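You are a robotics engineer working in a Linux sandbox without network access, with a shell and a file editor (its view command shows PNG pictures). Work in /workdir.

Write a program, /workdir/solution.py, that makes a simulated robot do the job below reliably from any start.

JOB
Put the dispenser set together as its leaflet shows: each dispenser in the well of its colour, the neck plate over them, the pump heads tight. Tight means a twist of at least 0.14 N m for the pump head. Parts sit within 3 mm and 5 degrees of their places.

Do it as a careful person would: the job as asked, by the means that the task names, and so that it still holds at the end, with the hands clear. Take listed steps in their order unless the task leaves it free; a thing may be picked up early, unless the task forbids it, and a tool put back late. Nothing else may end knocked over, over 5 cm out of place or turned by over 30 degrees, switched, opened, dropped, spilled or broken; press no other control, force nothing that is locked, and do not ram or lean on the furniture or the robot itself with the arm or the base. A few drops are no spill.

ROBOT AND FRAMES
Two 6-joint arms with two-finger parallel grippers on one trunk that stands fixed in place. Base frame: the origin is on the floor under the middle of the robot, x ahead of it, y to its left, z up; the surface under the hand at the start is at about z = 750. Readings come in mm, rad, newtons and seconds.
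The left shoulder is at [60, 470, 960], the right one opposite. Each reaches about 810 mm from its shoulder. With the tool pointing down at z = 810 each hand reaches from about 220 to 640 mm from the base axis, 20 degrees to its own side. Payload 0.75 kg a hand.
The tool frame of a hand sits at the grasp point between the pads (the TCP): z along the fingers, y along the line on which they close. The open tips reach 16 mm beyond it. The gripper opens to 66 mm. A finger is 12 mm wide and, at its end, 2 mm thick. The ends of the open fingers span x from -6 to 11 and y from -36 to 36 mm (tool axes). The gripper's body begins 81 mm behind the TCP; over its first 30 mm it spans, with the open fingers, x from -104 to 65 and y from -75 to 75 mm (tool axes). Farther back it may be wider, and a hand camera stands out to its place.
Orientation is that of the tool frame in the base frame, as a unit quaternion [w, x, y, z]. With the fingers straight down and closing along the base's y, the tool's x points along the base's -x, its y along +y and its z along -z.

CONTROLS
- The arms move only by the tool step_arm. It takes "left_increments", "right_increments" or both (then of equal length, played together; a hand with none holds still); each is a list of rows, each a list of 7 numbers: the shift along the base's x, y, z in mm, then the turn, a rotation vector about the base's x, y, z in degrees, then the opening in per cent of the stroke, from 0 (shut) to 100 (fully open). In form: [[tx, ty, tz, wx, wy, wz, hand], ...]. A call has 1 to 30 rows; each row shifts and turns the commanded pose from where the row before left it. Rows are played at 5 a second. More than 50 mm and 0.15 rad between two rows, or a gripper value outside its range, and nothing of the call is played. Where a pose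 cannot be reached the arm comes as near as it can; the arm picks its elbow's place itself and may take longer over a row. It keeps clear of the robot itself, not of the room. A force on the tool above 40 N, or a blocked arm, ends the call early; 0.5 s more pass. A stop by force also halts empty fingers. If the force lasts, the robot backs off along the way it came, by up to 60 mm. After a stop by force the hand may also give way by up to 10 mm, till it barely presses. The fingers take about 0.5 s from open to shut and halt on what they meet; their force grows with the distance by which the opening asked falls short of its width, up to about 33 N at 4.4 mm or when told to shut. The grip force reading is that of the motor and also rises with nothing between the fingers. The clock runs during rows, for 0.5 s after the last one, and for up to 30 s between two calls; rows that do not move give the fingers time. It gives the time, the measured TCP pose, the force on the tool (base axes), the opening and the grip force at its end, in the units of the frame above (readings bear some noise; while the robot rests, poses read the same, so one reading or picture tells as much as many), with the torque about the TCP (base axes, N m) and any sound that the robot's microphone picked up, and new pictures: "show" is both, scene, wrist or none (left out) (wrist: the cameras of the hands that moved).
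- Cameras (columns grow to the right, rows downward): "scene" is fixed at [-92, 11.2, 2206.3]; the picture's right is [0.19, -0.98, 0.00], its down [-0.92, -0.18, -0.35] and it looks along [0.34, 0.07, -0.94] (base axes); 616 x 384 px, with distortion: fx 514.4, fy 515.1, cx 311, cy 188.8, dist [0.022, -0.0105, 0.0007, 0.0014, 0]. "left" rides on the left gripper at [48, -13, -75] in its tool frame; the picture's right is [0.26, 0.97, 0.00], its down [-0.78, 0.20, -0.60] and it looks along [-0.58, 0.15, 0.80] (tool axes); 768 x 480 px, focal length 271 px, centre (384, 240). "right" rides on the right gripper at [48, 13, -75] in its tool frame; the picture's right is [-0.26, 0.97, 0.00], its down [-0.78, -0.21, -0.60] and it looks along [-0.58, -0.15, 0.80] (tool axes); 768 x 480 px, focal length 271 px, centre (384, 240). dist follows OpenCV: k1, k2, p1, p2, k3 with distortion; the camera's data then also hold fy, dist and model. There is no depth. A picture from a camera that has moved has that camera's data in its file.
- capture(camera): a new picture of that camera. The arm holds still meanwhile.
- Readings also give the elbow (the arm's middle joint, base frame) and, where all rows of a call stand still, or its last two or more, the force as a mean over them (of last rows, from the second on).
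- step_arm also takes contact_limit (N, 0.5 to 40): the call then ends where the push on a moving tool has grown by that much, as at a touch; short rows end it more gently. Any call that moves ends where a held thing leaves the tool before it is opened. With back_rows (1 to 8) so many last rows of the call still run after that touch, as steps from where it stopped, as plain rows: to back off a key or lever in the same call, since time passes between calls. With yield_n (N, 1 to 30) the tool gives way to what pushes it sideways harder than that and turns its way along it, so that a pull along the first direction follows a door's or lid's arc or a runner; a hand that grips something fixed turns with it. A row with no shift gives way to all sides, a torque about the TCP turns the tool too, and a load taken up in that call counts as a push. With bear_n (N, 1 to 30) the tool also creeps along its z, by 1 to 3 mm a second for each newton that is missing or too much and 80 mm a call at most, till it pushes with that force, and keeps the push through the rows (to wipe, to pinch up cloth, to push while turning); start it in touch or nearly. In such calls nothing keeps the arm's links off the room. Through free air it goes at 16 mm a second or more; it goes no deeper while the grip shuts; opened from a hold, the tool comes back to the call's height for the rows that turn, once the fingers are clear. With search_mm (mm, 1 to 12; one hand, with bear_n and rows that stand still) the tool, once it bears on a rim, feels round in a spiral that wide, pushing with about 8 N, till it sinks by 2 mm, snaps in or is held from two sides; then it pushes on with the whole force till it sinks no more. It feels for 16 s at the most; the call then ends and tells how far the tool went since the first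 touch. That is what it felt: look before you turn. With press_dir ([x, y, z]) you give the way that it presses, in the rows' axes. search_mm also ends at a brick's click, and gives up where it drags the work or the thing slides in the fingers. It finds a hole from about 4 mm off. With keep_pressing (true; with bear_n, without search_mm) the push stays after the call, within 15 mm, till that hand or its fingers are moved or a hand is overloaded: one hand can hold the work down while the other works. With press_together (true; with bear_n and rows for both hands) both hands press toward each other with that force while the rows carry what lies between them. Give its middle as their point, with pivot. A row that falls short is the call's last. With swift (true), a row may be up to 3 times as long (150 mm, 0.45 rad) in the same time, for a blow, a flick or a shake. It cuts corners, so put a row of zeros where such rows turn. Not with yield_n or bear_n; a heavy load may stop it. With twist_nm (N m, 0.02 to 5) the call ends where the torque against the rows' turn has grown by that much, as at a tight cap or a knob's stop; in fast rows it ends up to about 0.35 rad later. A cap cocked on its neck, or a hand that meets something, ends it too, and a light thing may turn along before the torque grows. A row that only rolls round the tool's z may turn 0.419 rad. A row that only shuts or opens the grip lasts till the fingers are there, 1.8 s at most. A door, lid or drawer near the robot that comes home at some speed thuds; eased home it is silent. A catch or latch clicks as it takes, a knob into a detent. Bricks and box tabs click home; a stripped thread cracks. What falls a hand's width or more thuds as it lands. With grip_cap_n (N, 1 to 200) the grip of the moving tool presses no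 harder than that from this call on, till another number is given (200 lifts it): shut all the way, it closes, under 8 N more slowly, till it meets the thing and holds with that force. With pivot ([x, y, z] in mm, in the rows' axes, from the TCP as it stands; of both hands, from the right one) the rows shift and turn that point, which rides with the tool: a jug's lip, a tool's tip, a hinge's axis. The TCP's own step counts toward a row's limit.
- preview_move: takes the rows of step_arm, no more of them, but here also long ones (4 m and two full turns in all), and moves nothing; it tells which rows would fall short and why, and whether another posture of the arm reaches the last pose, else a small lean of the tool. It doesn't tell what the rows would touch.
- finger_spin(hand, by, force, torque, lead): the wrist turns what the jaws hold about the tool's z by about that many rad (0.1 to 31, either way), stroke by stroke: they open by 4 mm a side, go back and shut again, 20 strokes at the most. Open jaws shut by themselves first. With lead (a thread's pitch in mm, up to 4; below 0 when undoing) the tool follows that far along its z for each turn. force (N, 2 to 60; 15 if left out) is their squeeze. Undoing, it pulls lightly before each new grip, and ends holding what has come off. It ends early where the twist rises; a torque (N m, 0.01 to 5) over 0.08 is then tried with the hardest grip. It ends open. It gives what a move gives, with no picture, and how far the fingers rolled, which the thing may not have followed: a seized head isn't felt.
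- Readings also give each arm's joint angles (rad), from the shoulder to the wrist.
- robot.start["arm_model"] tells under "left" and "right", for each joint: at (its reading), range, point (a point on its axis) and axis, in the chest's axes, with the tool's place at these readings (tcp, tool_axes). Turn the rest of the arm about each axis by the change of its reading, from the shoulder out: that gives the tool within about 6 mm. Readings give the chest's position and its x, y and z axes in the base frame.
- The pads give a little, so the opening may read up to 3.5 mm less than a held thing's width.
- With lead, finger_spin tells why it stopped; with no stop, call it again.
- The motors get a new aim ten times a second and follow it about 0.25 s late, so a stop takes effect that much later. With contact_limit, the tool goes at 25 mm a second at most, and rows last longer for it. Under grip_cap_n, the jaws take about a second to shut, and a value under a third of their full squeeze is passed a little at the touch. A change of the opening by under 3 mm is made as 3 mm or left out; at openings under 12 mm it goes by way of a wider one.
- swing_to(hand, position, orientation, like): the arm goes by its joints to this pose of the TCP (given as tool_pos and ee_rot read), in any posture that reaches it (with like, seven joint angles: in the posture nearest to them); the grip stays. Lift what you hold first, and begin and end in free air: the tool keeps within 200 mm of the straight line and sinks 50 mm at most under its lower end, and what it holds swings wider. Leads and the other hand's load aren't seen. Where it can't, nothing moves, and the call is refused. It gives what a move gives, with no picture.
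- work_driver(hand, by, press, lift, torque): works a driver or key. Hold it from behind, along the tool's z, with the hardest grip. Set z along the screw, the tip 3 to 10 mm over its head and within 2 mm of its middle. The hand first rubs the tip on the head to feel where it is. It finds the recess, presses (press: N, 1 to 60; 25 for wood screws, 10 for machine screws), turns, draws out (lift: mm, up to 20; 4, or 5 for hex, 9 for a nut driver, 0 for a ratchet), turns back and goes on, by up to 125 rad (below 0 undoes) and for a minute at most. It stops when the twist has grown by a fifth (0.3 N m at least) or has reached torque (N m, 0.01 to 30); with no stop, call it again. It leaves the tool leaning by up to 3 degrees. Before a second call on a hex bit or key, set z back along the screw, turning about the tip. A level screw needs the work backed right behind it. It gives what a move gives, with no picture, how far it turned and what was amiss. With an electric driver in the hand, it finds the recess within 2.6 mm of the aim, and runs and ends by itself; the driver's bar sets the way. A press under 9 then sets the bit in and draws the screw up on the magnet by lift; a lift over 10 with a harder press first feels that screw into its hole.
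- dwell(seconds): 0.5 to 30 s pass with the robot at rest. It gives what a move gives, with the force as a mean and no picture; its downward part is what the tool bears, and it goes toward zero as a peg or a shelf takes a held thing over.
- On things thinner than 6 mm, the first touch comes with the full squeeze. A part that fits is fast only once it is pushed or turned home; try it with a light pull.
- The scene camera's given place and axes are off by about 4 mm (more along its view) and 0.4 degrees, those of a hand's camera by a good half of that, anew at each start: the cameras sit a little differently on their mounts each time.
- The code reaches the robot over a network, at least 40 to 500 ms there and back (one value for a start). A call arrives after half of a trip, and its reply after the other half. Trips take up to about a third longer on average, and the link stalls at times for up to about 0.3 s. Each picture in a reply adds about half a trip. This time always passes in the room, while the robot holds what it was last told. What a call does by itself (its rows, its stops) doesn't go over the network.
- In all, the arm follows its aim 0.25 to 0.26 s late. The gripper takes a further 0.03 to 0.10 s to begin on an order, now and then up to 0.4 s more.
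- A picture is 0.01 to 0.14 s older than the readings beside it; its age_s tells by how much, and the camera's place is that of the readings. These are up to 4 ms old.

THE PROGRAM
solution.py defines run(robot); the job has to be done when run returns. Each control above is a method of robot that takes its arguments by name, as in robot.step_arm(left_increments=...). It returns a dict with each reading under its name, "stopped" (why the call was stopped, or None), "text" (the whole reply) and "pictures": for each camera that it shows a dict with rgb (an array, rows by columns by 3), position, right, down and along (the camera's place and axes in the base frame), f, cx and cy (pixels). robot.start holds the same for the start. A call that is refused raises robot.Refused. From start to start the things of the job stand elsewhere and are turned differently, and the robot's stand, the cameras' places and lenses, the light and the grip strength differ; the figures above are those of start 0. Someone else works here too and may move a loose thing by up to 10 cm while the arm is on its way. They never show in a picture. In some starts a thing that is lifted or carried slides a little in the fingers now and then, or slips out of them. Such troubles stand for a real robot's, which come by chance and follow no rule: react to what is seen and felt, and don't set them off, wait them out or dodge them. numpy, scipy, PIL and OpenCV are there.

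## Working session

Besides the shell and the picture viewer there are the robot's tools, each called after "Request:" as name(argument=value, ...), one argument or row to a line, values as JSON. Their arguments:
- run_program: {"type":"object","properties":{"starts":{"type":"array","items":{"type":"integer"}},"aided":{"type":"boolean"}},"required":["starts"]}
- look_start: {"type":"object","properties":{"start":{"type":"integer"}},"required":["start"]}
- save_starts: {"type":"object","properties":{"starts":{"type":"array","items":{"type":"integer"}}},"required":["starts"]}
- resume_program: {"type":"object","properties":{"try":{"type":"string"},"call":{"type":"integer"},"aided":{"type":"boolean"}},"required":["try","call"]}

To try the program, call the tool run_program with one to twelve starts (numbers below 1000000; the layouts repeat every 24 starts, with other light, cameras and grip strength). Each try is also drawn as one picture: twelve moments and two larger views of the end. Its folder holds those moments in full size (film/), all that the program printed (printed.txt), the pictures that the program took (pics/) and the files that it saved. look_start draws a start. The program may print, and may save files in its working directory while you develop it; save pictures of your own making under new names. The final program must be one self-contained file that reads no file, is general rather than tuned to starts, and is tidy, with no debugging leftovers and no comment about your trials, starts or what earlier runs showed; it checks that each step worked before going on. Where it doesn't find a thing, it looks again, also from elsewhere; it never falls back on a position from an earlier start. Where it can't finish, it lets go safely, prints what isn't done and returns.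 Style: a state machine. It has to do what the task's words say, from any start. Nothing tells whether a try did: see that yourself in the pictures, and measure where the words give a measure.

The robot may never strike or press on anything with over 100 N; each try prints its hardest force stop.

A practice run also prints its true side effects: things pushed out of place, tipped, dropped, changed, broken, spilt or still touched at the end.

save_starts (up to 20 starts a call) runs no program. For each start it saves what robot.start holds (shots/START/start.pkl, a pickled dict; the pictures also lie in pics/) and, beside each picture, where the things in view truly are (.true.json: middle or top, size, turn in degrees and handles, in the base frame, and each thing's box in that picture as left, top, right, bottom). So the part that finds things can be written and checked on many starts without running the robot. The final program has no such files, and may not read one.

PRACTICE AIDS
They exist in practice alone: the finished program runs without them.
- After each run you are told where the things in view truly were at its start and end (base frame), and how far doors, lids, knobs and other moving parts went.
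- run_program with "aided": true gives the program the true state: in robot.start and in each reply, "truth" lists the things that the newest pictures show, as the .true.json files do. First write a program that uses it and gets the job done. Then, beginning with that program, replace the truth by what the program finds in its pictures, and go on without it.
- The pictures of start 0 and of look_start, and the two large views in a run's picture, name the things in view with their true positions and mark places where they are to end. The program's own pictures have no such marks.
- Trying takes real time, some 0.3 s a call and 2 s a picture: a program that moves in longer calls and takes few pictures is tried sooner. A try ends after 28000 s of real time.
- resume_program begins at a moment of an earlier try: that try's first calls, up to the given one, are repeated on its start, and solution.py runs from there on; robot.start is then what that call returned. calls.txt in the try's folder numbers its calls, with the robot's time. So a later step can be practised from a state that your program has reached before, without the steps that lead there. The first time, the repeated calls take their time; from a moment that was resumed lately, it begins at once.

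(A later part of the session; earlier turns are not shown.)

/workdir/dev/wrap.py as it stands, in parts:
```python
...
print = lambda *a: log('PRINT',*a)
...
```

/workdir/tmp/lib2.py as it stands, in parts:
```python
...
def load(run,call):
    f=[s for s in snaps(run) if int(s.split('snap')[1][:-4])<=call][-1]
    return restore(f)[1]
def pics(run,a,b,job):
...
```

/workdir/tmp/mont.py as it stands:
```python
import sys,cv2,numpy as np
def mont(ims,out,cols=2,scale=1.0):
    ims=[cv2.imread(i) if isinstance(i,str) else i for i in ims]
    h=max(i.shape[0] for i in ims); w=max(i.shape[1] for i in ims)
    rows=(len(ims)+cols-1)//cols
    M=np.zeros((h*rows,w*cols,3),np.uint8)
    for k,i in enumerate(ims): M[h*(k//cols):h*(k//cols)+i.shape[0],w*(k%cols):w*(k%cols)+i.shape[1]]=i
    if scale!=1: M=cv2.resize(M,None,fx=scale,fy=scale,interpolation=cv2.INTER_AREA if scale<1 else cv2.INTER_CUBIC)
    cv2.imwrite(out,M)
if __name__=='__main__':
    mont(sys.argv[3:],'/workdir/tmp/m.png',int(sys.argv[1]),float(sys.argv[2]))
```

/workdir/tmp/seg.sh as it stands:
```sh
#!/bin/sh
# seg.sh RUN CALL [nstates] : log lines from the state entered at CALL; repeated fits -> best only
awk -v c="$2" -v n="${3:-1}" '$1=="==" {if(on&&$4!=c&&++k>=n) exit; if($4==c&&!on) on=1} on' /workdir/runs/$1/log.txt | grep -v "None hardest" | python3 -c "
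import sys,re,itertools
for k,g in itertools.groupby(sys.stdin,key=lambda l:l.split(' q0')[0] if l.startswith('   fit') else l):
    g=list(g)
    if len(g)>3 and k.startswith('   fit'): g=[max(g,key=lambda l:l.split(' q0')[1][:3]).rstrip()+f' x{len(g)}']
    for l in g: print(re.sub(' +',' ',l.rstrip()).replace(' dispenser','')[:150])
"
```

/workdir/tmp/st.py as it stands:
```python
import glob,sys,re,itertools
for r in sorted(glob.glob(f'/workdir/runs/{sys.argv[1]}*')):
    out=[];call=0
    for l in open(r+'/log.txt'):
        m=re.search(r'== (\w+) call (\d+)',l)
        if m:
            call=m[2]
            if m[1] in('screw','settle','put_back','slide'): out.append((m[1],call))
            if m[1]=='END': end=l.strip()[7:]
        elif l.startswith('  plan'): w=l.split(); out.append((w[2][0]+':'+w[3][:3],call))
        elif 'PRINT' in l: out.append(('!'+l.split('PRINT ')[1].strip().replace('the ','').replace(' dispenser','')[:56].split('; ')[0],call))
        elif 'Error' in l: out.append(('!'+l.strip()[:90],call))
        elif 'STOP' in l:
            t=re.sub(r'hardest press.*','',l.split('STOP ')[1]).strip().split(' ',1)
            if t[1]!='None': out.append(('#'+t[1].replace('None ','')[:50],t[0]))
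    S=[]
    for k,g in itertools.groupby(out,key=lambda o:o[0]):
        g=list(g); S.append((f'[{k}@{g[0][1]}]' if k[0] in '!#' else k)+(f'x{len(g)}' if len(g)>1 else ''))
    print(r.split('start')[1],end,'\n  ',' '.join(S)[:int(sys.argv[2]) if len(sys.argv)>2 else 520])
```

```bash
cd /workdir && cat src/j_eyes.py src/g_find.py
```

```text
# ------------------------------------------------------------ looking round


class Eyes:
    """Takes the hand cameras to where they see well, and keeps the room up to date."""

    def __init__(self, arms, room, calibration):
        self.arms, self.room, self.calibration = arms, room, calibration
        self.cloud = None

    def visit(self, arm, tools, merits, margin=30.0):
        """A view from the best of the tool poses that the arm gets to, as a list of one or none."""
        order = np.argsort(-merits)[:150]
        postures = inverse(arm.side, tools[order])
        free = self.room.arm_space(arm.side, postures, arm.balls(), arm.obstacles()) > margin
        for posture in postures[free][:4]:
            route = arm.route(posture)
            if route:
                arm.follow(route)
                return [arm.look()]
        return []

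    def tour(self, targets, origin, near, far):
        """Views from unlike postures of targets on the table's left half, and of their mirror images."""
        views, weights = [], np.array([2, 2, 2, 1, 1.5, 0.7])
        for arm in self.arms:
            arm.other.park()
            taken = [arm.joints * weights]
            for x, y in targets:
                tools = arm.outlooks(np.r_[origin[:2] + (x, y * SIGN[arm.side]), TABLE_Z + 10], near, far)[0][:150]
                distances = cdist(inverse(arm.side, tools) * weights, taken)
                views += self.visit(arm, tools, distances.min(1) - 0.25 * distances[:, -1])
                taken.append(arm.joints * weights)
        return views

    def examine(self, arm, points, bodies, eyes=(), count=1, margin=30.0):
        """Close views of the points, from directions unlike those of the given eyes and of each other."""
        target, eyes, views = points.mean(0), list(eyes), []
        for _ in range(count):
            tools, spots = arm.outlooks(target, 150, 380, lowest=20 * DEG, count=3000)
            hidden = np.any([body.hides(points, spots[:, None], 1.0)
                             for body in [PLATFORM, *bodies, *arm.other.bodies()]], 0).mean(1)
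            sight = target + np.multiply.outer(np.linspace(0.2, 1, 16), spots - target)
            merits = (-3 * hidden - 2 * (self.room.terrain.distance(sight).min(0) < 1)
                      - norm(spots - target, axis=1) / 200 - 0.1 * norm(inverse(arm.side, tools) - arm.joints, axis=1))
            if eyes:
                merits += 2 * np.min([np.sin(angle(spots - target, eye - target)) for eye in eyes], 0).clip(0, 0.8)
            views += self.visit(arm, tools, merits, margin)
            eyes += [view.eye for view in views]
        return views

    def calibrate(self, views):
        for view in views:
            self.calibration.add(view, TABLE_Z + 5)
        self.calibration.solve(TABLE_Z + 5)
        for view in views:
            view.locate(self.calibration)

    def survey(self, start):
        """Calibrates the arms from high up, finds the board and maps what stands round it."""
        room = self.room
        views = start + self.tour([(330, 230), (500, 230), (520, 60), (400, 0), (330, 60), (420, 150)],
                                  40 * Y, 330, 450)
        self.calibrate(views)
        if self.calibration.doubt > 2:
            raise Setback("the pictures do not fit together")
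        self.find([room.board], views, {})
        triples = self.look_beyond_board()
        close = self.tour_board(mapped_from=triples)
        self.calibrate(close + [triple[1] for triple in triples])
        return views + close + [triple[1] for triple in triples]

    def look_beyond_board(self):
        """Triples of views, a short step apart, of the board's surroundings."""
        shots = {"right": [((0, -360, 20), -300, X), ((150, -150, 100), -190, Y)],
                 "left": [((150, 60, 100), 110, Y), ((170, 370, 140), 330, Y), ((-20, 440, 20), 380, -X)]}
        board, triples = self.room.board.place, []
        for arm in self.arms[::-1]:
            arm.other.park()
            for target, y, across in shots[arm.side]:
                eye = np.array([290, board[1] + y, TABLE_Z + 380])
                ray = board + target - eye
                tool = pose(eye, frame(ray, np.cross(ray, across)) @ frame([0, -0.55, 1], Y).T) @ inv(arm.mount)
                triples.append([view for x, y in ((-22, 28), (0, 0), (28, 22))
                                for view in self.visit(arm, shifted(tool, [[x, y * SIGN[arm.side], 0]]), np.ones(1), 0)])
        return [triple for triple in triples if len(triple) == 3]

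    def tour_board(self, mapped_from=()):
        if mapped_from:
            self.cloud = np.vstack([Terrain.stereo(middle, [a, b]) for a, middle, b in mapped_from])
            self.room.terrain.build(self.cloud, self.room.board, [])
        return self.tour([(-70, 40), (-70, 200), (-30, 290), (60, 270), (130, 150), (60, 30), (0, 160)],
                         self.room.board.place, 220, 340)

    def allowed(self, points):
        """Where a part may be: near the board, and inside nothing else."""
        room = self.room
        if room.board.pose is None:
            return np.ones(len(points), bool)
        free = [body.distance(points) > 2 for body in [PLATFORM, *room.known()] if not isinstance(body, Bottle)]
        return (np.all(free, 0) & (abs(apply(inv(room.board.pose), points))[:, :2] < (430, 280)).all(1)
                & (room.terrain.distance(points + 25 * Z) > 0) & (PLATFORM.distance(points + 50 * Z) > 15))

    def nearer_arm(self, part):
        return min(self.arms, key=lambda arm: stretch(arm.side, part.place))

    def look_at(self, part, arm=None, count=2):
        arm = arm or self.nearer_arm(part)
        arm.other.park()
        return self.examine(arm, apply(part.pose, part.balls[::12, :3]), self.room.known(part), count=count)

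    def find(self, parts, views, last):
        """Searches the views for those of the like parts that are missing, adding close views in case of doubt."""
        room, missing = self.room, [part for part in parts if part.pose is None]
        for attempt in itertools.takewhile(lambda _: missing, itertools.count()):
            niches = room.niches(missing[0]) + [last[part] for part in missing if part in last]
            finds, placed = search(missing[0], views, room.known(), self.allowed, niches), []
            for merit, twin in finds:
                if missing and merit > SURE and all(norm(twin.place - part.place) > 24 for part in room.known() if part in parts):
                    placed.append(missing.pop())
                    placed[-1].pose = twin.pose
            if not placed:
                if attempt >= 2 or not finds or self.cloud is None:
                    raise Setback(f"a {missing[0].name} was not found")
                views += self.look_at(finds[0][1], count=3)

    def refit(self, part, views, play, widely=False):
        """Fits a part near its pose, which it keeps if it is not there; gives the quality.

        The caddy is fitted together with what it holds, and stays level.
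        """
        room, poses, shape, others = self.room, [part.pose], part, self.room.known(part)
        if part is room.caddy:
            shape, play = room.assembly(), play * [1, 1, 0.2, 0.05, 0.05, 0.7]
            others = room.known(*shape.parts)
            poses += [*shoves(shape, views, others)] if widely else []
        elif room.on_neck(part):
            seat = room.seat(part)
            poses += [seat, backed(seat, 5)] + [seat @ pose(7.5 * Z, rot(10 * DEG * axis)) for axis in ring(1, 0, count=6)[:, :3]]
        elif part in room.pieces and room.caddy.pose is not None and norm(gap(room.seat(part), part.pose)[:2]) < 10:
            poses.append(room.seat(part))
        elif isinstance(part, Pump) and play[0, 0] > 3:
            poses += [shifted(part.pose, rolled * np.cross(part.pose[:3, 2], Z)) for rolled in (-16, -8, 8, 16)]
        views = nearest(views, shape, others)
        quality, where = best_fit(shape, poses, views, others, play)
        if POOR < quality < GOOD and part in room.loose() and abs(where[2, np.argmax(part.extent)]) < 0.5:
            slid = shifted(where, np.outer((0, -30, -20, -10, 10, 20, 30), where[:3, np.argmax(part.extent)]))
            quality, where = best_fit(part, slid, views, others, play)
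        if quality > FAIR:
            room.shift(part, where)
            if part in room.bottles and room.sits(part):
                part.pose = room.seat(part)
        return quality

    def take_stock(self, views):
        """Finds every part: where it last was if it surely is there, else wherever it shows best."""
        room, last = self.room, {}
        self.refit(room.board, views, freedom(5, 1.5, 1, 0.2))
        for part in room.known(room.board, *room.covered()):
            if self.refit(part, views, freedom(4, 4)) < GOOD:
                views += self.look_at(part)
                if self.refit(part, views, freedom(5, 4), widely=True) < (FAIR if part is room.caddy else GOOD):
                    last[part], part.pose = part.pose, None
        for bottle in room.bottles:
            self.find([bottle], views, last)
        if room.caddy.pose is None:
            self.find([room.caddy], views, last)
            self.read_labels(views)
        self.find([room.plate], views, last)
        self.find(room.pumps, views, last)
        self.cloud = room.terrain.build(self.cloud, room.board, room.known())
        room.surveyed, room.unsure = True, False

    def read_labels(self, views):
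        """Tells each bottle its well by the colours of the caddy's labels, if need be from close by."""
        room, caddy = self.room, self.room.caddy
        labels = np.vstack([lattice(x + np.arange(-18, 19, 6), [-30.5], (-2, 10)) for x in WELLS])
        ways = [caddy.pose, caddy.pose @ pose(axes=spin(2, np.pi))]

        def readings(where):
            points, total, count = apply(where, labels), np.zeros((3, 3)), np.full((3, 1), 2.0)
            for view in nearest(views, caddy, [], 20):
                if unit(view.eye - caddy.place) @ where[:3, 1] < -0.3:
                    seen = view.sees(points, room.known(caddy)).reshape(3, -1, 1)
                    tints = view.pick(np.dstack([view.tint(colour) for colour in COLOURS]), view.project(points))
                    total += (tints.reshape(3, -1, 3) * seen).sum(1)
                    count += seen.sum(1)
            return [(np.sort((total / count)[order, range(3)])[1:].prod(), order, where)
                    for order in itertools.permutations(range(3))]

        for side in [None, *sorted(ways, key=lambda where: where[0, 1])]:
            for arm in self.arms if side is not None else []:
                arm.other.park()
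                views += self.examine(arm, apply(side, labels), room.known(), count=2)
            merit, order, caddy.pose = max(readings(ways[0]) + readings(ways[1]), key=lambda reading: reading[0])
            self.label_merit = merit, order  # DEV
            if merit > 0.05:
                for bottle, index in zip(room.bottles, order):
                    bottle.well = WELLS[index]
                return
        caddy.pose = None
        raise Setback("the caddy's labels could not be read")

    def keep_track(self, views, *needed):
        """Refits the needed parts and what else the views show well; a part that has left its place is a setback."""
        room = self.room
        for part in room.known(room.board, *[arm.load for arm in self.arms]):
            shape = room.assembly() if part is room.caddy else Group([part], part.pose)
            points, others = apply(part.pose, shape.balls[::5, :3]), room.known(*shape.parts)
            good = [view for view in views
                    if view.sees(points, others).mean() > 0.5 and norm(view.eye - part.place) < 380]
            if part in needed or (len(good) >= 2 and part in [room.caddy, *room.loose()]):
                if self.refit(part, views, freedom(3, 3, 1.5, 1.5)) < (FAIR if part in needed else POOR):
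                    raise Setback(f"the {part.name} is not where it was")

    def confirm(self, part, view):
        """A part that the view should show has to be there."""
        others = self.room.known(part)
        if view.sees(apply(part.pose, part.balls[::5, :3]), others).mean() > 0.4:
            if fit(part.at(part.pose), [view], others, freedom(2, 2, 1, 1)) < POOR:
                raise Setback(f"the {part.name} has been moved")

    def measure_hold(self, arm, views):
        """Finds how the load lies in the fingers, between which it may have slid and swung."""
        part, tool = arm.load, arm.tool
        if not arm.holding():
            raise Setback(f"the {part.name} slipped out of the fingers")
        part.pose = tool @ arm.hold
        pad, (x, y, z) = apply(tool, [3.5, 0, 8]), tool[:3, :3].T
        poses = [pose(pad + slide, rot(swing * DEG * y)) @ pose(-pad) @ part.pose
                 for slide in (0 * x, -10 * Z, 10 * x, -10 * x) for swing in (0, 12, -12, 25, -25, 40, -40)]
        play = np.vstack([np.c_[[3 * x, 3 * z], np.zeros((2, 3))], freedom(1, 1),
                          5 * DEG * np.r_[np.cross(y, part.place - pad), y]])
        quality, where = best_fit(part, poses, views, self.room.known(part), play, GOOD)
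        if quality < 0.9 * FAIR:
            raise Setback(f"the {part.name} does not lie in the fingers as it should")
        part.pose, arm.hold = where, inv(tool) @ where

    def sight_seat(self, part, goal, views):
        """The seat nearest to the goal as the views show it, shifted with the necks that it goes over."""
        room, offsets = self.room, []
        self.keep_track(views, room.caddy)
        seat = room.seat(part.at(goal))
        for bottle in [] if isinstance(part, Bottle) else room.bottles:
            neck = Neck().at(bottle.pose)
            if (part.at(seat).distance(apply(neck.pose, 40 * Z)[None])[0] < 9
                    and fit(neck, views, room.known(bottle), freedom(0.8, 0.1, 0.5)) > GOOD):
                offsets.append(apply(neck.pose, Neck.TIP * Z) - apply(room.seat(bottle), Neck.TIP * Z))
        return shifted(seat, np.sum(offsets, 0) / (len(offsets) + 0.3))

    def inspect(self, arm, part):
        """Takes a close look at a part that has to be where it was."""
        views = self.look_at(part, arm)
        self.keep_track(views, part)
        if self.room.on_neck(part):
            find_nozzle(part, views, self.room.known(part))
        return views


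# ----------------------------------------------------------- finding parts

SURE = 0.78  # the merit from which a find counts


class Hull:
    """For each point over the table, the share of the pictures that show a tint there."""

    CORNER, CELL, SHAPE = np.array([160.0, -500.0, TABLE_Z]), 4.0, (156, 270, 48)

    def __init__(self, views, tint, bodies):
        total, count = np.zeros((2, *self.SHAPE[::-1]), np.float32)
        for view in views:
            cover = np.where(view.clear > 0, 0, 1e4).astype(np.float32)
            skins = [apply(body.pose, skin(solid, 30)[:, :3]) for body in bodies for solid in body.solids]
            for points in sorted(skins, key=lambda p: p[:, 2].max()):
                if points[:, 2].max() > TABLE_Z + 22:
                    shadow = cv2.convexHull(view.project(points).astype(np.int32))
                    cv2.fillConvexPoly(cover, shadow, points[:, 2].max())
            image = np.dstack([view.tint(tint), np.where(view.clear > 0, 1e4 - cover, 0)])
            lens = np.array([[view.f, 0, view.centre[0]], [0, view.f, view.centre[1]], [0, 0, 1]])
            for level in range(self.SHAPE[2]):
                corner = self.CORNER + self.CELL * level * Z
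                plane = lens @ view.camera[:3, :3].T @ np.c_[self.CELL * X, self.CELL * Y, corner - view.eye]
                flat = cv2.warpPerspective(image, plane, self.SHAPE[:2], flags=cv2.WARP_INVERSE_MAP)
                seen = 1e4 - flat[..., 1] < corner[2]
                total[level] += seen * flat[..., 0]
                count[level] += seen
        self.share = np.pad((total / (count + 1)).T[1:-1, 1:-1, 1:-1], 1)

    def at(self, points):
        cells = np.clip((points - self.CORNER) / self.CELL + 0.5, 0, np.array(self.SHAPE) - 1).astype(int)
        return self.share[cells[..., 0], cells[..., 1], cells[..., 2]]

    def draw(self, count, random, allowed, width):
        """Random points, mostly where the tint stands out from surroundings of the given width."""
        excess = self.share - 0.8 * ndimage.uniform_filter(self.share, (int(width / self.CELL),) * 2 + (1,))
        cells = np.nonzero(excess >= 0.4 * excess.max())
        points = self.CORNER + self.CELL * np.transpose(cells)
        odds = excess[cells].astype(float) ** 4 * allowed(points) + 1e-12
        return random.choice(points, count, p=odds / odds.sum())


def guesses(part, hulls, allowed, random):
    """Poses of a resting part at which its marks match the pictures, the best first."""
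    def score(poses):
        lowest = apply(poses, part.corners[::3])[..., 2].min(-1) - TABLE_Z
        lean = np.arccos(abs(poses[..., 2, :3]).max(-1).clip(0, 1)) * (not isinstance(part, Pump))
        return likeness(part, hulls, poses) - 0.01 * abs(lowest - lowest.clip(-2, 12)).clip(0, 15) - 0.3 * lean

    count, (tint, _, points) = 30000, part.marks[0]
    turn, roll, odd = random.uniform(-np.pi, np.pi, (3, count))
    tip = np.choose(np.arange(count) % 4, [0, np.pi / 2, np.pi / 2, odd] if part.extent[2] > part.extent[0]
                    else [0, 0, 0, odd / 6])
    level = np.array([0, 0, 1]) if isinstance(part, Board) else np.ones(3)
    axes = spin(2, turn) @ spin(1, tip * level[0]) @ spin(2, roll * (not isinstance(part, Bottle)))
    places = hulls[tint].draw(count, random, allowed, 5 * np.median(part.extent))
    poses = pose(places, axes) @ pose(-random.choice(points[:, :3], count))
    if isinstance(part, Board):
        poses[:, 2, 3] = TABLE_Z + 8
    poses = distinct(poses[np.argsort(-score(poses))[:6000]], 15, 25 * DEG, 100)
    for scale in np.geomspace(1, 0.15, 12):
        steps = random.normal(size=(len(poses), 24, 6)) * random.uniform(0, scale, (len(poses), 24, 6))
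        steps[:, 0] = 0
        radii = np.sqrt(np.sum(part.extent ** 2) - part.extent ** 2)
        turns = rot((steps[..., 3:] * level * 16 / radii).reshape(-1, 3)).reshape(-1, 24, 3, 3)
        tries = poses[:, None] @ pose(steps[..., :3] * (part.extent / 2.5).clip(8, 30) * [1, 1, level[0]], turns)
        poses = tries[np.arange(len(tries)), score(tries).argmax(1)]
    scores = score(poses) * allowed(poses[:, :3, 3])
    return distinct(poses[np.argsort(-scores)[:np.sum(scores > 0.22)]], 14, 30 * DEG, 12)


def likeness(part, hulls, poses):
    return sum(weight * hulls[tint].at(apply(poses, points[:, :3])).mean(-1) for tint, weight, points in part.marks)


def shoves(part, views, bodies):
    """Poses at which the pictures seem to show a part that has been shoved over the table."""
    hulls = {tint: Hull(views, tint, bodies) for tint in {mark[0] for mark in part.marks}}
    steps = np.random.default_rng(0).uniform(-1, 1, (40000, 3)) * [120, 120, 45 * DEG]
    poses = pose(part.place + steps * [1, 1, 0], spin(2, steps[:, 2]) @ part.pose[:3, :3])
    return distinct(poses[np.argsort(-likeness(part, hulls, poses))[:2000]], 6, np.pi, 20)


def distinct(poses, shift, turn, count):
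    """The first poses that differ in place or in the way of their z and x."""
    kept = []
    while len(poses) and len(kept) < count:
        kept.append(poses[0])
        poses = poses[(norm(poses[:, :3, 3] - poses[0, :3, 3], axis=1) > shift)
                      | (angle(poses[:, :3, 2], poses[0, :3, 2]) > turn)]
    return np.array(kept)


def nearest(views, part, bodies, count=8):
    """The views that show the most of a part."""
    points = apply(part.pose, part.balls[::5, :3])
    sizes = np.array([view.sees(points, bodies).mean() / norm(view.eye - part.place) for view in views])
    return [views[i] for i in np.argsort(-sizes)[:count] if sizes[i] > 0.2 * sizes.max()]


def find_nozzle(pump, views, bodies):
    """Rolls a fitted pump head to where both flanks of its nozzle, which tends to hang low, lie on edges."""
    rolls = pump.pose @ pose(axes=spin(2, np.arange(0, 360, 2) * DEG))
    points = apply(rolls, lattice(np.arange(11, 23, 1.5), [0], [43]))
    trunk = Body(pump.solids[:-1], pump.pose)
    total, count = np.zeros((2, len(rolls)))
    for view in views:
        along = rolls[:, None, :3, 0]
        across = unit(np.cross(along, points - view.eye))
        half = 2.4 * abs(across @ rolls[:, :3, 1:3]).sum(-1, keepdims=True)
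        pixel = 1.5 * norm(view.eye - pump.place) / view.f
        flanks = np.array([points - half * across, points + half * across])
        sharp, rough = (norm(np.subtract(*[np.log(view.sample(flanks + step * way)[0] + 8) for step in (pixel, -pixel)]),
                             axis=-1) for way in (across, along))
        seen = view.sees(points.reshape(-1, 3), [trunk, *bodies]).reshape(points.shape[:2])
        total += (np.sqrt((sharp - 2 * rough).clip(0, 0.5)) * seen).sum(-1).min(0)
        count += seen.sum(1)
    pump.pose = rolls[np.argmax(ndimage.gaussian_filter1d(total / (count + 6), 1.5, mode="wrap") - 0.1 * rolls[:, 2, 0])]


def search(part, views, bodies, allowed, niches):
    """Twins of the part wherever the pictures seem to show it, with their merits, the best first.

    Niches are poses at which much of it would be hidden.
    """
    hulls = {tint: Hull(views, tint, bodies) for tint in {mark[0] for mark in part.marks}}

    def appraise(guess, chosen, least=0.0):
        twin = part.at(guess)
        quality = fit(twin, chosen, bodies, freedom(4, 250 / max(part.extent)))
        if quality > 0.35:
            if isinstance(part, Pump):
                find_nozzle(twin, chosen, bodies)
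            quality = fit(twin, chosen, bodies, freedom(3, 150 / max(part.extent)))
        twin.q, twin.s = quality, likeness(part, hulls, twin.pose)  # DEV
        return quality + 0.5 * max(likeness(part, hulls, twin.pose), least) - 0.3 * (quality < FAIR), twin

    finds = [appraise(niche, nearest(views, part.at(niche), bodies), 0.55) for niche in niches]
    for guess in guesses(part, hulls, allowed, np.random.default_rng(len(views))):
        chosen = nearest(views, part.at(guess), bodies)
        finds += [appraise(guess @ move, chosen) for move in part.ALIKE]
        if any(merit > 1.05 for merit, _ in finds) and not isinstance(part, Pump):
            break
    return sorted(finds, key=lambda find: -find[0])
```

```bash
cd /workdir && cat src/g_fit.py src/d_view.py
```

```text
# ------------------------------------------------- fitting shapes to edges

# Shares of an outline that lie on edges if a part is not there, if it may be, and if it surely is.
POOR, FAIR, GOOD = 0.4, 0.5, 0.63


class Evidence:
    """The edges that pictures show near a part's outline.

    Each visible outline sample has a row in: offsets and weights of the edges
    across it (pixels, 0 to 1), and slopes of its place with the part's motion.
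    """

    def __init__(self, part, views, bodies, reach):
        self.views, self.counts = [], []
        steps = np.arange(-reach - 2, reach + 2.1, 0.5)
        points, slopes, profiles = [np.zeros((0, 3))], [np.zeros((0, 3))], [np.zeros((0, len(steps), 3))]
        for view in views:
            spots, ways = part.outline(view.eye)
            seen = view.sees(spots, bodies) & ~part.hides(spots, view.eye, -0.2)
            spots, ways = spots[seen], ways[seen]
            pixels = view.project(spots)
            along = view.project(spots + ways) - pixels
            keep = norm(along, axis=1) > 0.3
            if keep.sum() < 5:
                continue
            spots, pixels, along = spots[keep], pixels[keep], unit(along[keep])
            across = along[:, ::-1] * [1, -1]
            combs = pixels[:, None] + steps[:, None] * across[:, None]
            profiles.append(view.pick(view.rgb, combs + np.multiply.outer([-1, 0, 1], along[:, None])).mean(0))
            slopes.append(np.sum((view.project(spots[:, None] + np.eye(3)) - pixels[:, None]) * across[:, None], 2))
            points.append(spots)
            self.views.append(view)
            self.counts.append(len(spots))
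        self.points, slopes = np.vstack(points), np.vstack(slopes)
        self.slopes = np.c_[slopes, np.cross(self.points - part.place, slopes)]
        profiles = np.vstack(profiles)
        strength = norm(profiles[:, 3:] - profiles[:, :-3], axis=2)
        before, at, after = strength[:, :-2], strength[:, 1:-1], strength[:, 2:]
        faint = 4 + 0.08 * profiles[:, 2:-3].mean(2)
        weights = np.where((at > before) & (at >= after), at ** 2 / (at ** 2 + faint ** 2), 0)
        offsets = steps[2:-3] + 0.25 + 0.25 * (after - before) / np.maximum(2 * at - before - after, 1e-3)
        order = np.argsort(-weights, axis=1)[:, :1 + reach // 2]
        self.weights, self.offsets = (np.take_along_axis(a, order, 1) for a in (weights, offsets))
        self.reach = reach

    def agreement(self, moves, width):
        """The share of the outline that lies on edges after each move of the part."""
        ticks = np.arange(-4 * self.reach, 4 * self.reach + 1, dtype=np.float32) / 4
        table = np.zeros((len(self.points), len(ticks)), np.float32)
        for weight, offset in zip(np.float32(self.weights.T), np.float32(self.offsets.T)):
            table = np.maximum(table, weight[:, None] * (1 - ((ticks - offset[:, None]) / (2 * width)) ** 2))
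        table[:, [0, -1]] = 0
        columns = np.clip(np.float32(4 * moves) @ np.float32(self.slopes.T) + len(ticks) / 2, 0, len(ticks) - 1)
        return table.take(columns.astype(np.int32) + len(ticks) * np.arange(len(table))).sum(1) / (len(table) + 5)

    def pulls(self, move, width):
        """Each sample's distance from its likeliest edge after a move, and the trust in that."""
        misses = self.offsets - (self.slopes @ move)[:, None]
        trust = self.weights * np.exp(-0.5 * (misses / width) ** 2)
        return misses[np.arange(len(misses)), trust.argmax(1)], trust.max(1)


def freedom(shift, turn, lift=None, lean=None):
    """How far a part may be off, as rows of moves in base axes."""
    return np.diag([shift, shift, lift or shift, *np.array([lean or turn, lean or turn, turn]) * DEG])


def fit(part, views, bodies, play, rounds=(2.0, 1.0)):
    """Moves the part to where its outline meets the edges; gives the share that does."""
    random, start = np.random.default_rng(0), part.pose
    for width in rounds:
        evidence = Evidence(part, views, bodies, int(6 * width))
        moves = random.normal(size=(500, len(play))) @ play * (width / rounds[0]) ** 1.5
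        moves[0] = 0
        for blur in (1, 1, 0.7, 0.5):
            best = moves[np.argsort(-evidence.agreement(moves, width * blur), kind="stable")[:16]]
            moves = np.vstack([best, np.repeat(best[:8], 25, 0)
                               + random.normal(0, 0.17, (200, 16)) @ (best - best.mean(0))])
        part.pose = nudged(part.pose, best[0])
    prior = np.linalg.inv(play.T @ play + freedom(0.2, 0.2) ** 2)
    for width in (1.0, 0.7):
        evidence, move = Evidence(part, views, bodies, 3), np.zeros(6)
        for _ in range(5):
            miss, trust = evidence.pulls(move, width)
            weighted = evidence.slopes.T * trust
            move += np.linalg.solve(weighted @ evidence.slopes + prior,
                                    weighted @ miss - prior @ (gap(start, part.pose) + move))
        part.pose = nudged(part.pose, move)
    return evidence.agreement(move[None], 0.7)[0]


def best_fit(part, poses, views, bodies, play, enough=1.0):
    """The quality and pose of the best fit from the poses, or of the first that is good enough."""
    best = 0, part.pose
    for start in poses:
        twin = part.at(start)
        best = max(best, (fit(twin, views, bodies, play), twin.pose), key=lambda item: item[0])
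        if best[0] > enough:
            break
    return best


# ---------------------------------------------------------------- pictures


class View:
    """A hand camera's picture, with where it was taken and what was in the way."""

    def __init__(self, side, picture, read, opening, screens, calibration):
        self.side, self.read, self.screens = side, read, screens
        self.rgb, self.f = picture["rgb"], picture["f"]
        self.centre = np.array([picture["cx"], picture["cy"]]) - 0.5
        axes = Rotation.from_matrix(np.c_[picture["right"], picture["down"], picture["along"]])
        self.mount = inv(read) @ pose(picture["position"], axes.as_matrix())
        self.locate(calibration)
        self.clear = np.ones(self.rgb.shape[:2], np.uint8)
        for sign in (1, -1):
            finger = self.project(apply(self.tool, finger_points(sign, opening, FINGER[:, 0])))
            cv2.fillConvexPoly(self.clear, cv2.convexHull(finger.astype(np.int32)), 0)
        self.clear = cv2.erode(self.clear, np.ones((25, 25)))
        self.clear[:4] = self.clear[-4:] = self.clear[:, :4] = self.clear[:, -4:] = 0

    def locate(self, calibration, bias=np.eye(4)):
        self.tool = bias @ calibration.true_tool(self.side, self.read)
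        self.camera = self.tool @ calibration.true_mount(self.side, self.mount)
        self.eye = self.camera[:3, 3]

    def project(self, points):
        local = (points - self.eye) @ self.camera[:3, :3]
        return local[..., :2] / np.maximum(local[..., 2:], 3) * self.f + self.centre

    @staticmethod
    def pick(image, pixels, blend=cv2.INTER_LINEAR):
        """The image's values at an array of pixels; zero outside."""
        flat = pixels.reshape(-1, 2).astype(np.float32)
        sheet = np.pad(flat, ((0, 512 - len(flat) % 512), (0, 0))).reshape(-1, 512, 2)
        values = cv2.remap(image, sheet, None, blend).reshape(-1, *image.shape[2:])
        return np.float32(values[:len(flat)]).reshape(pixels.shape[:-1] + image.shape[2:])

    def shows(self, pixels):
        return self.pick(self.clear, pixels, cv2.INTER_NEAREST) > 0

    def sees(self, points, bodies):
        """Which points lie in the picture, hidden neither by the bodies nor by the other arm."""
        seen = self.shows(self.project(points))
        if seen.any():
            middle = points.mean(0)
            way, radius = unit(self.eye - middle), norm(points - middle, axis=1).max()
            for body in [*bodies, *self.screens]:
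                if norm(np.cross(body.place - middle, way)) < radius + norm(body.extent):
                    seen[seen] = ~body.hides(points[seen], self.eye, 1.0 if body in self.screens else -1.0)
        return seen

    def tint(self, name):
        """An image, from 0 to 1, of how well each pixel shows a tint; the fingers set the white balance."""
        fingers = np.median(self.rgb[::8, ::8][self.clear[::8, ::8] == 0], 0) + 8
        red, green, blue = cv2.split(np.log((cv2.boxFilter(self.rgb, cv2.CV_32F, (3, 3)) + 8) / np.float32(fingers)))
        u, v = red - green, blue - green
        if name == "black":
            hollow = cv2.morphologyEx(red, cv2.MORPH_BLACKHAT, np.ones((61, 61)))
            return np.clip(np.minimum((hollow - 0.25) / 0.3, (0.26 - np.hypot(u, v)) / 0.1), 0, 1)
        if name == "white":
            ridge = cv2.morphologyEx(blue, cv2.MORPH_TOPHAT, np.ones((13, 13)))
            return cv2.dilate(np.clip((ridge - 0.15) / 0.25, 0, 1), np.ones((3, 3)))
        image = np.clip({"teal": (-u - 0.12 - np.maximum(v, 0)) / 0.15,
                         "orange": np.minimum(-v - 0.5, 3 * (u - 0.28)) / 0.2,
                         "purple": (np.minimum(v, 2.5 * u) - 0.08) / 0.12,
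                         "brown": np.minimum(u - 0.05, 1.9 * u + v) / 0.06,
                         "grey": (0.2 - np.hypot(u, 0.7 * v)) / 0.1}[name], 0, 1)
        if name in COLOURS:
            for outline in cv2.findContours(np.uint8(image > 0.5), cv2.RETR_EXTERNAL, cv2.CHAIN_APPROX_SIMPLE)[0]:
                if len(outline) > 20:
                    cv2.fillConvexPoly(image, cv2.convexHull(outline), 1)
        return image

    def sample(self, points):
        pixels = self.project(points)
        return self.pick(self.rgb, pixels), self.shows(pixels)
```

```bash
cd /workdir && python3 tmp/st.py 030_start94 1500; sh tmp/seg.sh 030_start94 $(grep "^== slide" runs/030_start94/log.txt | tail -1 | awk '{print $4}') 4 | cut -c1-170 | tail -50; echo ------; sh tmp/seg.sh 030_start92 $(grep "^== slide" runs/030_start92/log.txt | head -1 | awk '{print $4}') 3 | cut -c1-170 | head -40
```

```text
== slide call 839 sim 1385.9 real 1970 cpu 104
 drag l 38mm calls 5 left 3.2
 glide l 50mm to [380.9 240.4 836.2] calls 4 left 0.8 dF [ 4.7 -2. -4.9] o65.9 #849
 glide l 60mm to [380.3 240.6 896.6] calls 3 left 0.7 dF [-2.7 1.7 -0.8] o65.9 #852
 reg q0.49 d[-1.2 -2.8 1.4][ 0.4 -0.7 0.3] #863
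 fit refit caddy n2 q0.38 d[-1.2 -0.6 0.7][ 0.2 -0.3 -0.8] err[-0.1 1.8 0.9] tilt 0.6/0 z779.0
PRINT SLIDE: the caddy is not where it was
== recover call 863 sim 1430.9 real 2042 cpu 105
== look_again call 863 sim 1430.9 real 2042 cpu 105
 glide l 90mm to [483.1 195.8 951.8] calls 4 left 1.1 dF [-0.3 -0.4 -4.2] o65.9 #867
 reg q0.64 d[ 2. -3.4 -3.1][ 0.4 -0.2 0.2] #870
 reg q0.57 d[-1.8 -3.2 -0.1][ 0.3 -0.5 -0.2] #888
 reg q0.63 d[-2.3 -3.1 -1.1][ 0.3 -0.7 0.2] #890
 glide l 1mm to [ 270. 400. 1080.] calls 0 left 1.2 dF [0. 0. 0.] o65.9 #891
 glide l 1mm to [ 270. 400. 1080.] calls 0 left 1.2 dF [0. 0. 0.] o65.9 #891
 reg q0.66 d[ 0.8 -2.2 -2.2][-0.2 -0.2 0.3] #897
 reg q0.66 d[-1.8 1.2 -2.1][ 0.2 -0.1 0.2] #906
 fit refit caddy n7 q0.62 d[ 0. 0.1 -0.2][ 0.2 -0.2 -0.3] err[ 1.1 2.4 -0. ] tilt 0.5/0 z779.0
 glide r 3mm to [ 270. -400. 1080.] calls 0 left 2.7 dF [0. 0. 0.] o65.9 #912
 glide r 3mm to [ 270. -400. 1080.] calls 0 left 2.7 dF [0. 0. 0.] o65.9 #912
 fit refit caddy n7 q0.62 d[-0. -0. 0.][ 0.1 -0.4 0. ] err[ 1.1 2.4 -0. ] tilt 0.5/0 z779.0 x21
 fit refit pump head n4 q0.77 d[-0.7 -0.7 -5.8][-1.1 1. 0. ] err[0.5 1.2 0.1] tilt 1.5/0 z857.0 x7
 fit refit pump head n8 q0.70 d[ 3.3 7.5 -0.5][-0. 0.1 0.5] err[ 0.1 1.2 -1. ] tilt 90.4/90 z771.0 x4
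 fit refit pump head n5 q0.64 d[-0.8 -1. -5.7][-1. 1.3 -0. ] err[-0.7 1.4 0.3] tilt 1.7/0 z857.0 x7
------
== slide call 347 sim 879.1 real 1046 cpu 98
 drag l 41mm calls 6 left 4.5
 glide l 50mm to [605.9 163.1 826.2] calls 4 left 1.9 dF [ 9. -4.7 -3.9] o32.2 #358
 glide l 90mm to [605.9 164.9 916.5] calls 4 left 1.5 dF [-8.1 4.5 -1.2] o32.2 #362
 reg q0.50 d[-0. -1.3 -0.3][ 0.3 0.1 -0.2] #365
 reg q0.34 d[-0. -2.2 1.9][-0.2 -0.1 0.2] #368
 fit refit teal n2 q0.72 d[0.8 0.2 1.4][-2. 3.7 0.8] err[0.4 0.2 0. ] tilt 99.3/100 z778.0 x8
== choose call 368 sim 913.7 real 1089 cpu 98
 plan 3.0 left teal merit 61 w44/63 from [575.2 125.2 777.8] tilt 30 to [404.2 167.6 777.4] tilt 39 at [ -4.5 -0. -15.1]
== pick call 368 sim 913.7 real 1091 cpu 100
 fit refit teal n2 q0.69 d[-0.4 -0.1 -0. ][ 0.5 0.9 -0.6] err[ 0. 0.1 -0. ] tilt 100.0/100 z778.0
 glide l 3mm to [539.7 109.6 858.5] calls 0 left 2.9 dF [0. 0. 0.] o63.0 #374
 glide l 32mm to [539.7 109.6 828.5] calls 2 left 2.4 dF [ 2.3 -2.7 1.7] o63.0 #376
 fit confirm teal n1 q0.65 d[ 0. -0.2 -0.3][-0.1 -1.5 -0.1] err[ 0.1 -0.1 -0.4] tilt 98.6/100 z778.0
 fit refit teal n3 q0.68 d[-0.1 -0.1 -0. ][-0.2 -0.1 0. ] err[-0.1 0. -0.1] tilt 100.0/100 z778.0
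 glide l 49mm to [561.5 120.1 784.8] calls 4 left 1.6 dF [-4.7 3.6 0. ] o63.0 #381Traceback (most recent call last):
  File "/workdir/tmp/st.py", line 19, in <module>
    print(r.split('start')[1],end,'\n  ',' '.join(S)[:int(sys.argv[2]) if len(sys.argv)>2 else 520])
                              ^^^
NameError: name 'end' is not defined
```

```bash
cd /workdir && cat tmp/st.py; sh tmp/seg.sh 030_start92 533 1 | cut -c1-170 | head -20; grep -n "^== slide" runs/030_start92/log.txt; cat > tmp/t1.py <<'E'
exec(open('/workdir/tmp/lib2.py').read())
job=load('030_start94',863)
V=pics('030_start94',0,9999,job) if os.path.exists('/workdir/runs/030_start94/servo.pkl') else []
print(len(V))
F=sorted(glob.glob('/workdir/runs/030_start94/pics/*t.png'),key=lambda f:int(f.split('/')[-1].split('_')[0]))
C=[int(l.split()[0]) for l in open('/workdir/runs/030_start94/calls.txt') if 'capture' in l]
L=[(c,f) for c,f in zip(C[::-1],F[::-1]) if 850<c<=863 or c>908]; print(L)
mont([cv2.imread(f) for c,f in L],'/workdir/tmp/m.jpg',2,.8)
E
python3 tmp/t1.py; tail -3 runs/030_start94/calls.txt; cat runs/030_start94/printed.txt; free -m; cat /sys/fs/cgroup/memory.events 2>/dev/null; cat /sys/fs/cgroup/memory.peak /sys/fs/cgroup/memory.max 2>/dev/null; dmesg 2>/dev/null | tail -5
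```

```text
import glob,sys,re,itertools
for r in sorted(glob.glob(f'/workdir/runs/{sys.argv[1]}*')):
    out=[];call=0
    for l in open(r+'/log.txt'):
        m=re.search(r'== (\w+) call (\d+)',l)
        if m:
            call=m[2]
            if m[1] in('screw','settle','put_back','slide'): out.append((m[1],call))
            if m[1]=='END': end=l.strip()[7:]
        elif l.startswith('  plan'): w=l.split(); out.append((w[2][0]+':'+w[3][:3],call))
        elif 'PRINT' in l: out.append(('!'+l.split('PRINT ')[1].strip().replace('the ','').replace(' dispenser','')[:56].split('; ')[0],call))
        elif 'Error' in l: out.append(('!'+l.strip()[:90],call))
        elif 'STOP' in l:
            t=re.sub(r'hardest press.*','',l.split('STOP ')[1]).strip().split(' ',1)
            if t[1]!='None': out.append(('#'+t[1].replace('None ','')[:50],t[0]))
    S=[]
    for k,g in itertools.groupby(out,key=lambda o:o[0]):
        g=list(g); S.append((f'[{k}@{g[0][1]}]' if k[0] in '!#' else k)+(f'x{len(g)}' if len(g)>1 else ''))
    print(r.split('start')[1],end,'\n  ',' '.join(S)[:int(sys.argv[2]) if len(sys.argv)>2 else 520])
== slide call 533 sim 1215.4 real 1421 cpu 115
 drag l 172mm calls 19 left 2.0
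 glide l 50mm to [356.8 235.1 823.9] calls 4 left 2.2 dF [ 1.6 -1. -5.4] o66.1 #557
 glide l 15mm to [352.5 236.2 840. ] calls 1 left 0.3 dF [1. 1.4 1.1] o66.1 #558
 fit refit caddy n0 q0.00 d[0. 0. 0.][ 0. -0. -0.] err[ 0.8 1.5 -0.6] tilt 0.3/0 z779.0
PRINT SLIDE: the caddy is not where it was
219:== slide call 347 sim 879.1 real 1046 cpu 98
332:== slide call 533 sim 1215.4 real 1421 cpu 115
0
[(911, '/workdir/runs/030_start94/pics/969_right.png'), (909, '/workdir/runs/030_start94/pics/967_right.png'), (863, '/workdir/runs/030_start94/pics/919_left.png'), (858, '/workdir/runs/030_start94/pics/914_left.png')]
910 1581.9 s step_arm
911 1582.1 s capture
912 1587.2 s step_arm
               total        used        free      shared  buff/cache   available
Mem:            3984         406        3452          13         358        3578
Swap:              0           0           0
```

View /workdir/tmp/m.jpg

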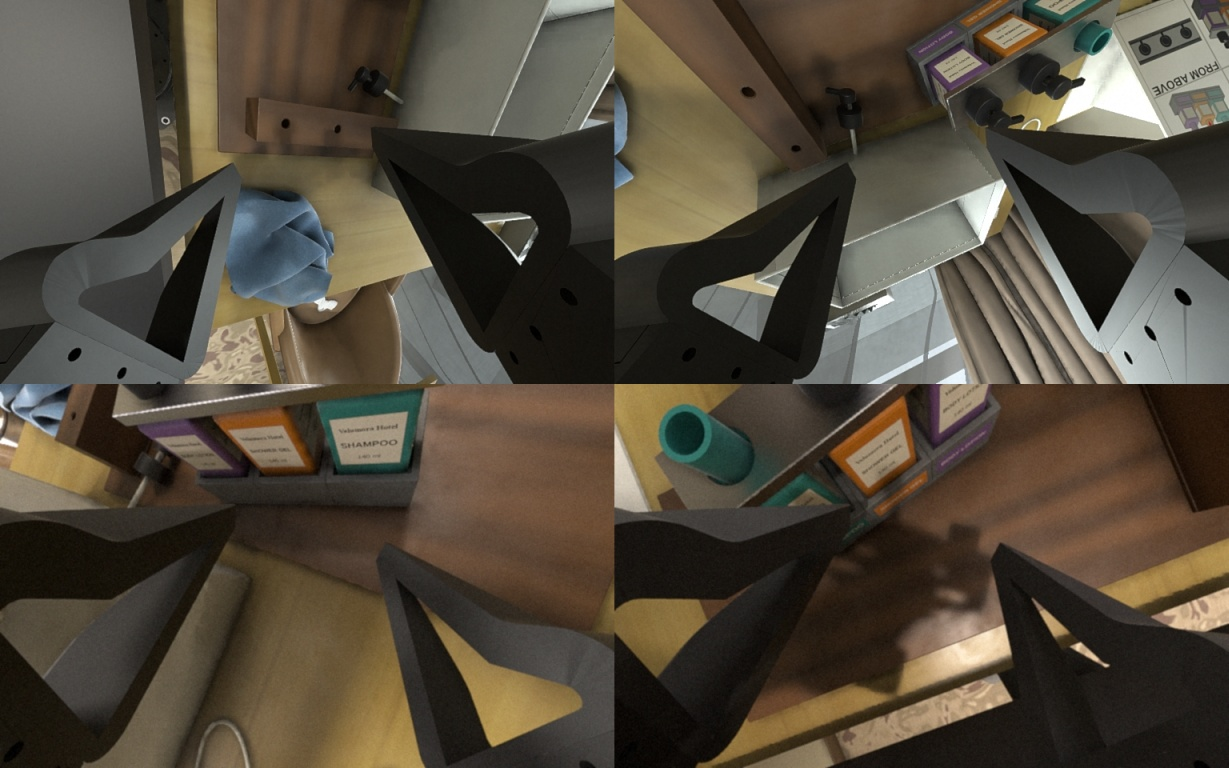

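```bash
cd /workdir && for r in 95 99 103; do grep -B4 "did not get round" runs/030_start$r/log.txt | grep -v "None hardest" | cut -c1-200; echo; done; cat > tmp/t1.py <<'E'
exec(open('/workdir/tmp/lib2.py').read())
np.set_printoptions(precision=1,suppress=True,linewidth=200)
for run,a,b in (('030_start95',604,614),('030_start99',729,738),('030_start103',819,828)):
    S=pickle.load(open(f'/workdir/runs/{run}/servo.pkl','rb'))
    for s in S:
        if a<=s[0]<=b: print(s[0],s[1][0],s[3][:3,3].round(1),'F',s[4],'o',s[6],s[8])
E
python3 tmp/t1.py; for r in 95 99 103; do grep "hardest" runs/030_start$r/log.txt | tail -1; done
```

```text
   glide r 1mm to [395.  -22.9 954.9] calls 0 left 1.0 dF [0. 0. 0.] o29.6 #649
   glide r 1mm to [395.  -22.9 954.9] calls 0 left 1.0 dF [0. 0. 0.] o29.6 #649
   fit confirm pump head n1 q0.63 d[-0.1  0.1 -0. ][ 0.7 -0.2  0. ] err[-0.5  1.2 -0.5] tilt 0.2/0 z861.0
   glide r 45mm to [395.  -22.9 909.9] calls 9 left 5.2 dF [7.8 9.7 4.4] o29.6 #659
PRINT SCREW: the hand did not get round the pump head

   glide l 5mm to [439.4  76.1 952.1] calls 1 left 2.0 dF [-5.2  4.4  1.6] o29.8 #782
   glide l 2mm to [439.4  76.1 952.1] calls 0 left 2.0 dF [0. 0. 0.] o29.8 #782
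   fit confirm pump head n1 q0.68 d[0.3 0.8 0.2][ 1.1 -0.6 -0.1] err[ 1.6 -0.9  0.4] tilt 0.8/0 z861.0
   glide l 44mm to [439.4  76.1 907.1] calls 8 left 8.0 dF [ 10.4 -13.    2.8] o30.0 #791
PRINT SCREW: the hand did not get round the pump head

   glide l 1mm to [495.6 127.1 945.5] calls 0 left 1.4 dF [0. 0. 0.] o29.9 #927
   glide l 1mm to [495.6 127.1 945.5] calls 0 left 1.4 dF [0. 0. 0.] o29.9 #927
   fit confirm pump head n1 q0.72 d[-0.1 -0.1 -0.2][ 0.5  0.1 -0. ] err[0.8 0.9 0.3] tilt 1.0/0 z859.0
   glide l 45mm to [495.6 127.1 900.5] calls 10 left 6.4 dF [ 13.8 -11.1   1.8] o29.9 #938
PRINT SCREW: the hand did not get round the pump head

605 l [353.9 -49.9 953.6] F [ 1.3 -7.  -2. ] o 66.0 follow
607 l [ 258.8  420.8 1106.8] F [ 2.3 -1.   1.9] o 66.0 follow
608 l [ 276.7  400.8 1076.8] F [-0.7  0.   2.1] o 66.0 follow
609 r [392.  -94.8 932.3] F [ 7.5  4.2 -0.8] o 65.5 follow
611 r [ 387.3  -78.  1012.1] F [ 1.3  0.8 -2.3] o 65.5 follow
612 r [ 372.   -62.1 1026. ] F [ 1.9  6.3 -0.2] o 65.5 follow
613 r [358.3 -66.7 936.7] F [0.4 0.8 1.5] o 65.5 follow
729 r [401.8  52.3 948.5] F [7.3 9.6 0.5] o 65.7 follow
730 r [466.1  13.5 946.1] F [-0.1  0.5  1.5] o 65.7 follow
732 r [ 267.8 -407.9 1083.3] F [3.2 0.5 0.9] o 65.7 follow
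733 l [437.9 117.1 949.3] F [-5.6  3.3 -0.5] o 65.9 follow
735 l [ 456.3  113.5 1096.3] F [ 4.8 -3.7  0.4] o 65.9 follow
736 l [ 417.1   34.2 1066.8] F [-0.1  2.   0.8] o 65.9 follow
737 l [405.   32.7 955.7] F [-1.1  1.6  0.8] o 65.9 follow
820 r [ 362.8 -226.8  958.2] F [ 3.8  3.1 -0.3] o 66.0 follow
822 r [ 267.5 -409.9 1079.4] F [-0.5 -0.2 -2.9] o 66.0 follow
823 l [489.1 173.8 969.1] F [-4.9  4.4 -0.4] o 65.8 follow
825 l [ 478.1  142.2 1102.5] F [ 2.2 -1.  -1. ] o 65.8 follow
826 l [ 436.6   97.1 1006.9] F [-5.6  9.1 -0.7] o 65.8 follow
827 l [450.2  99.9 931.2] F [ 1.  -0.8  2.7] o 65.8 follow
```

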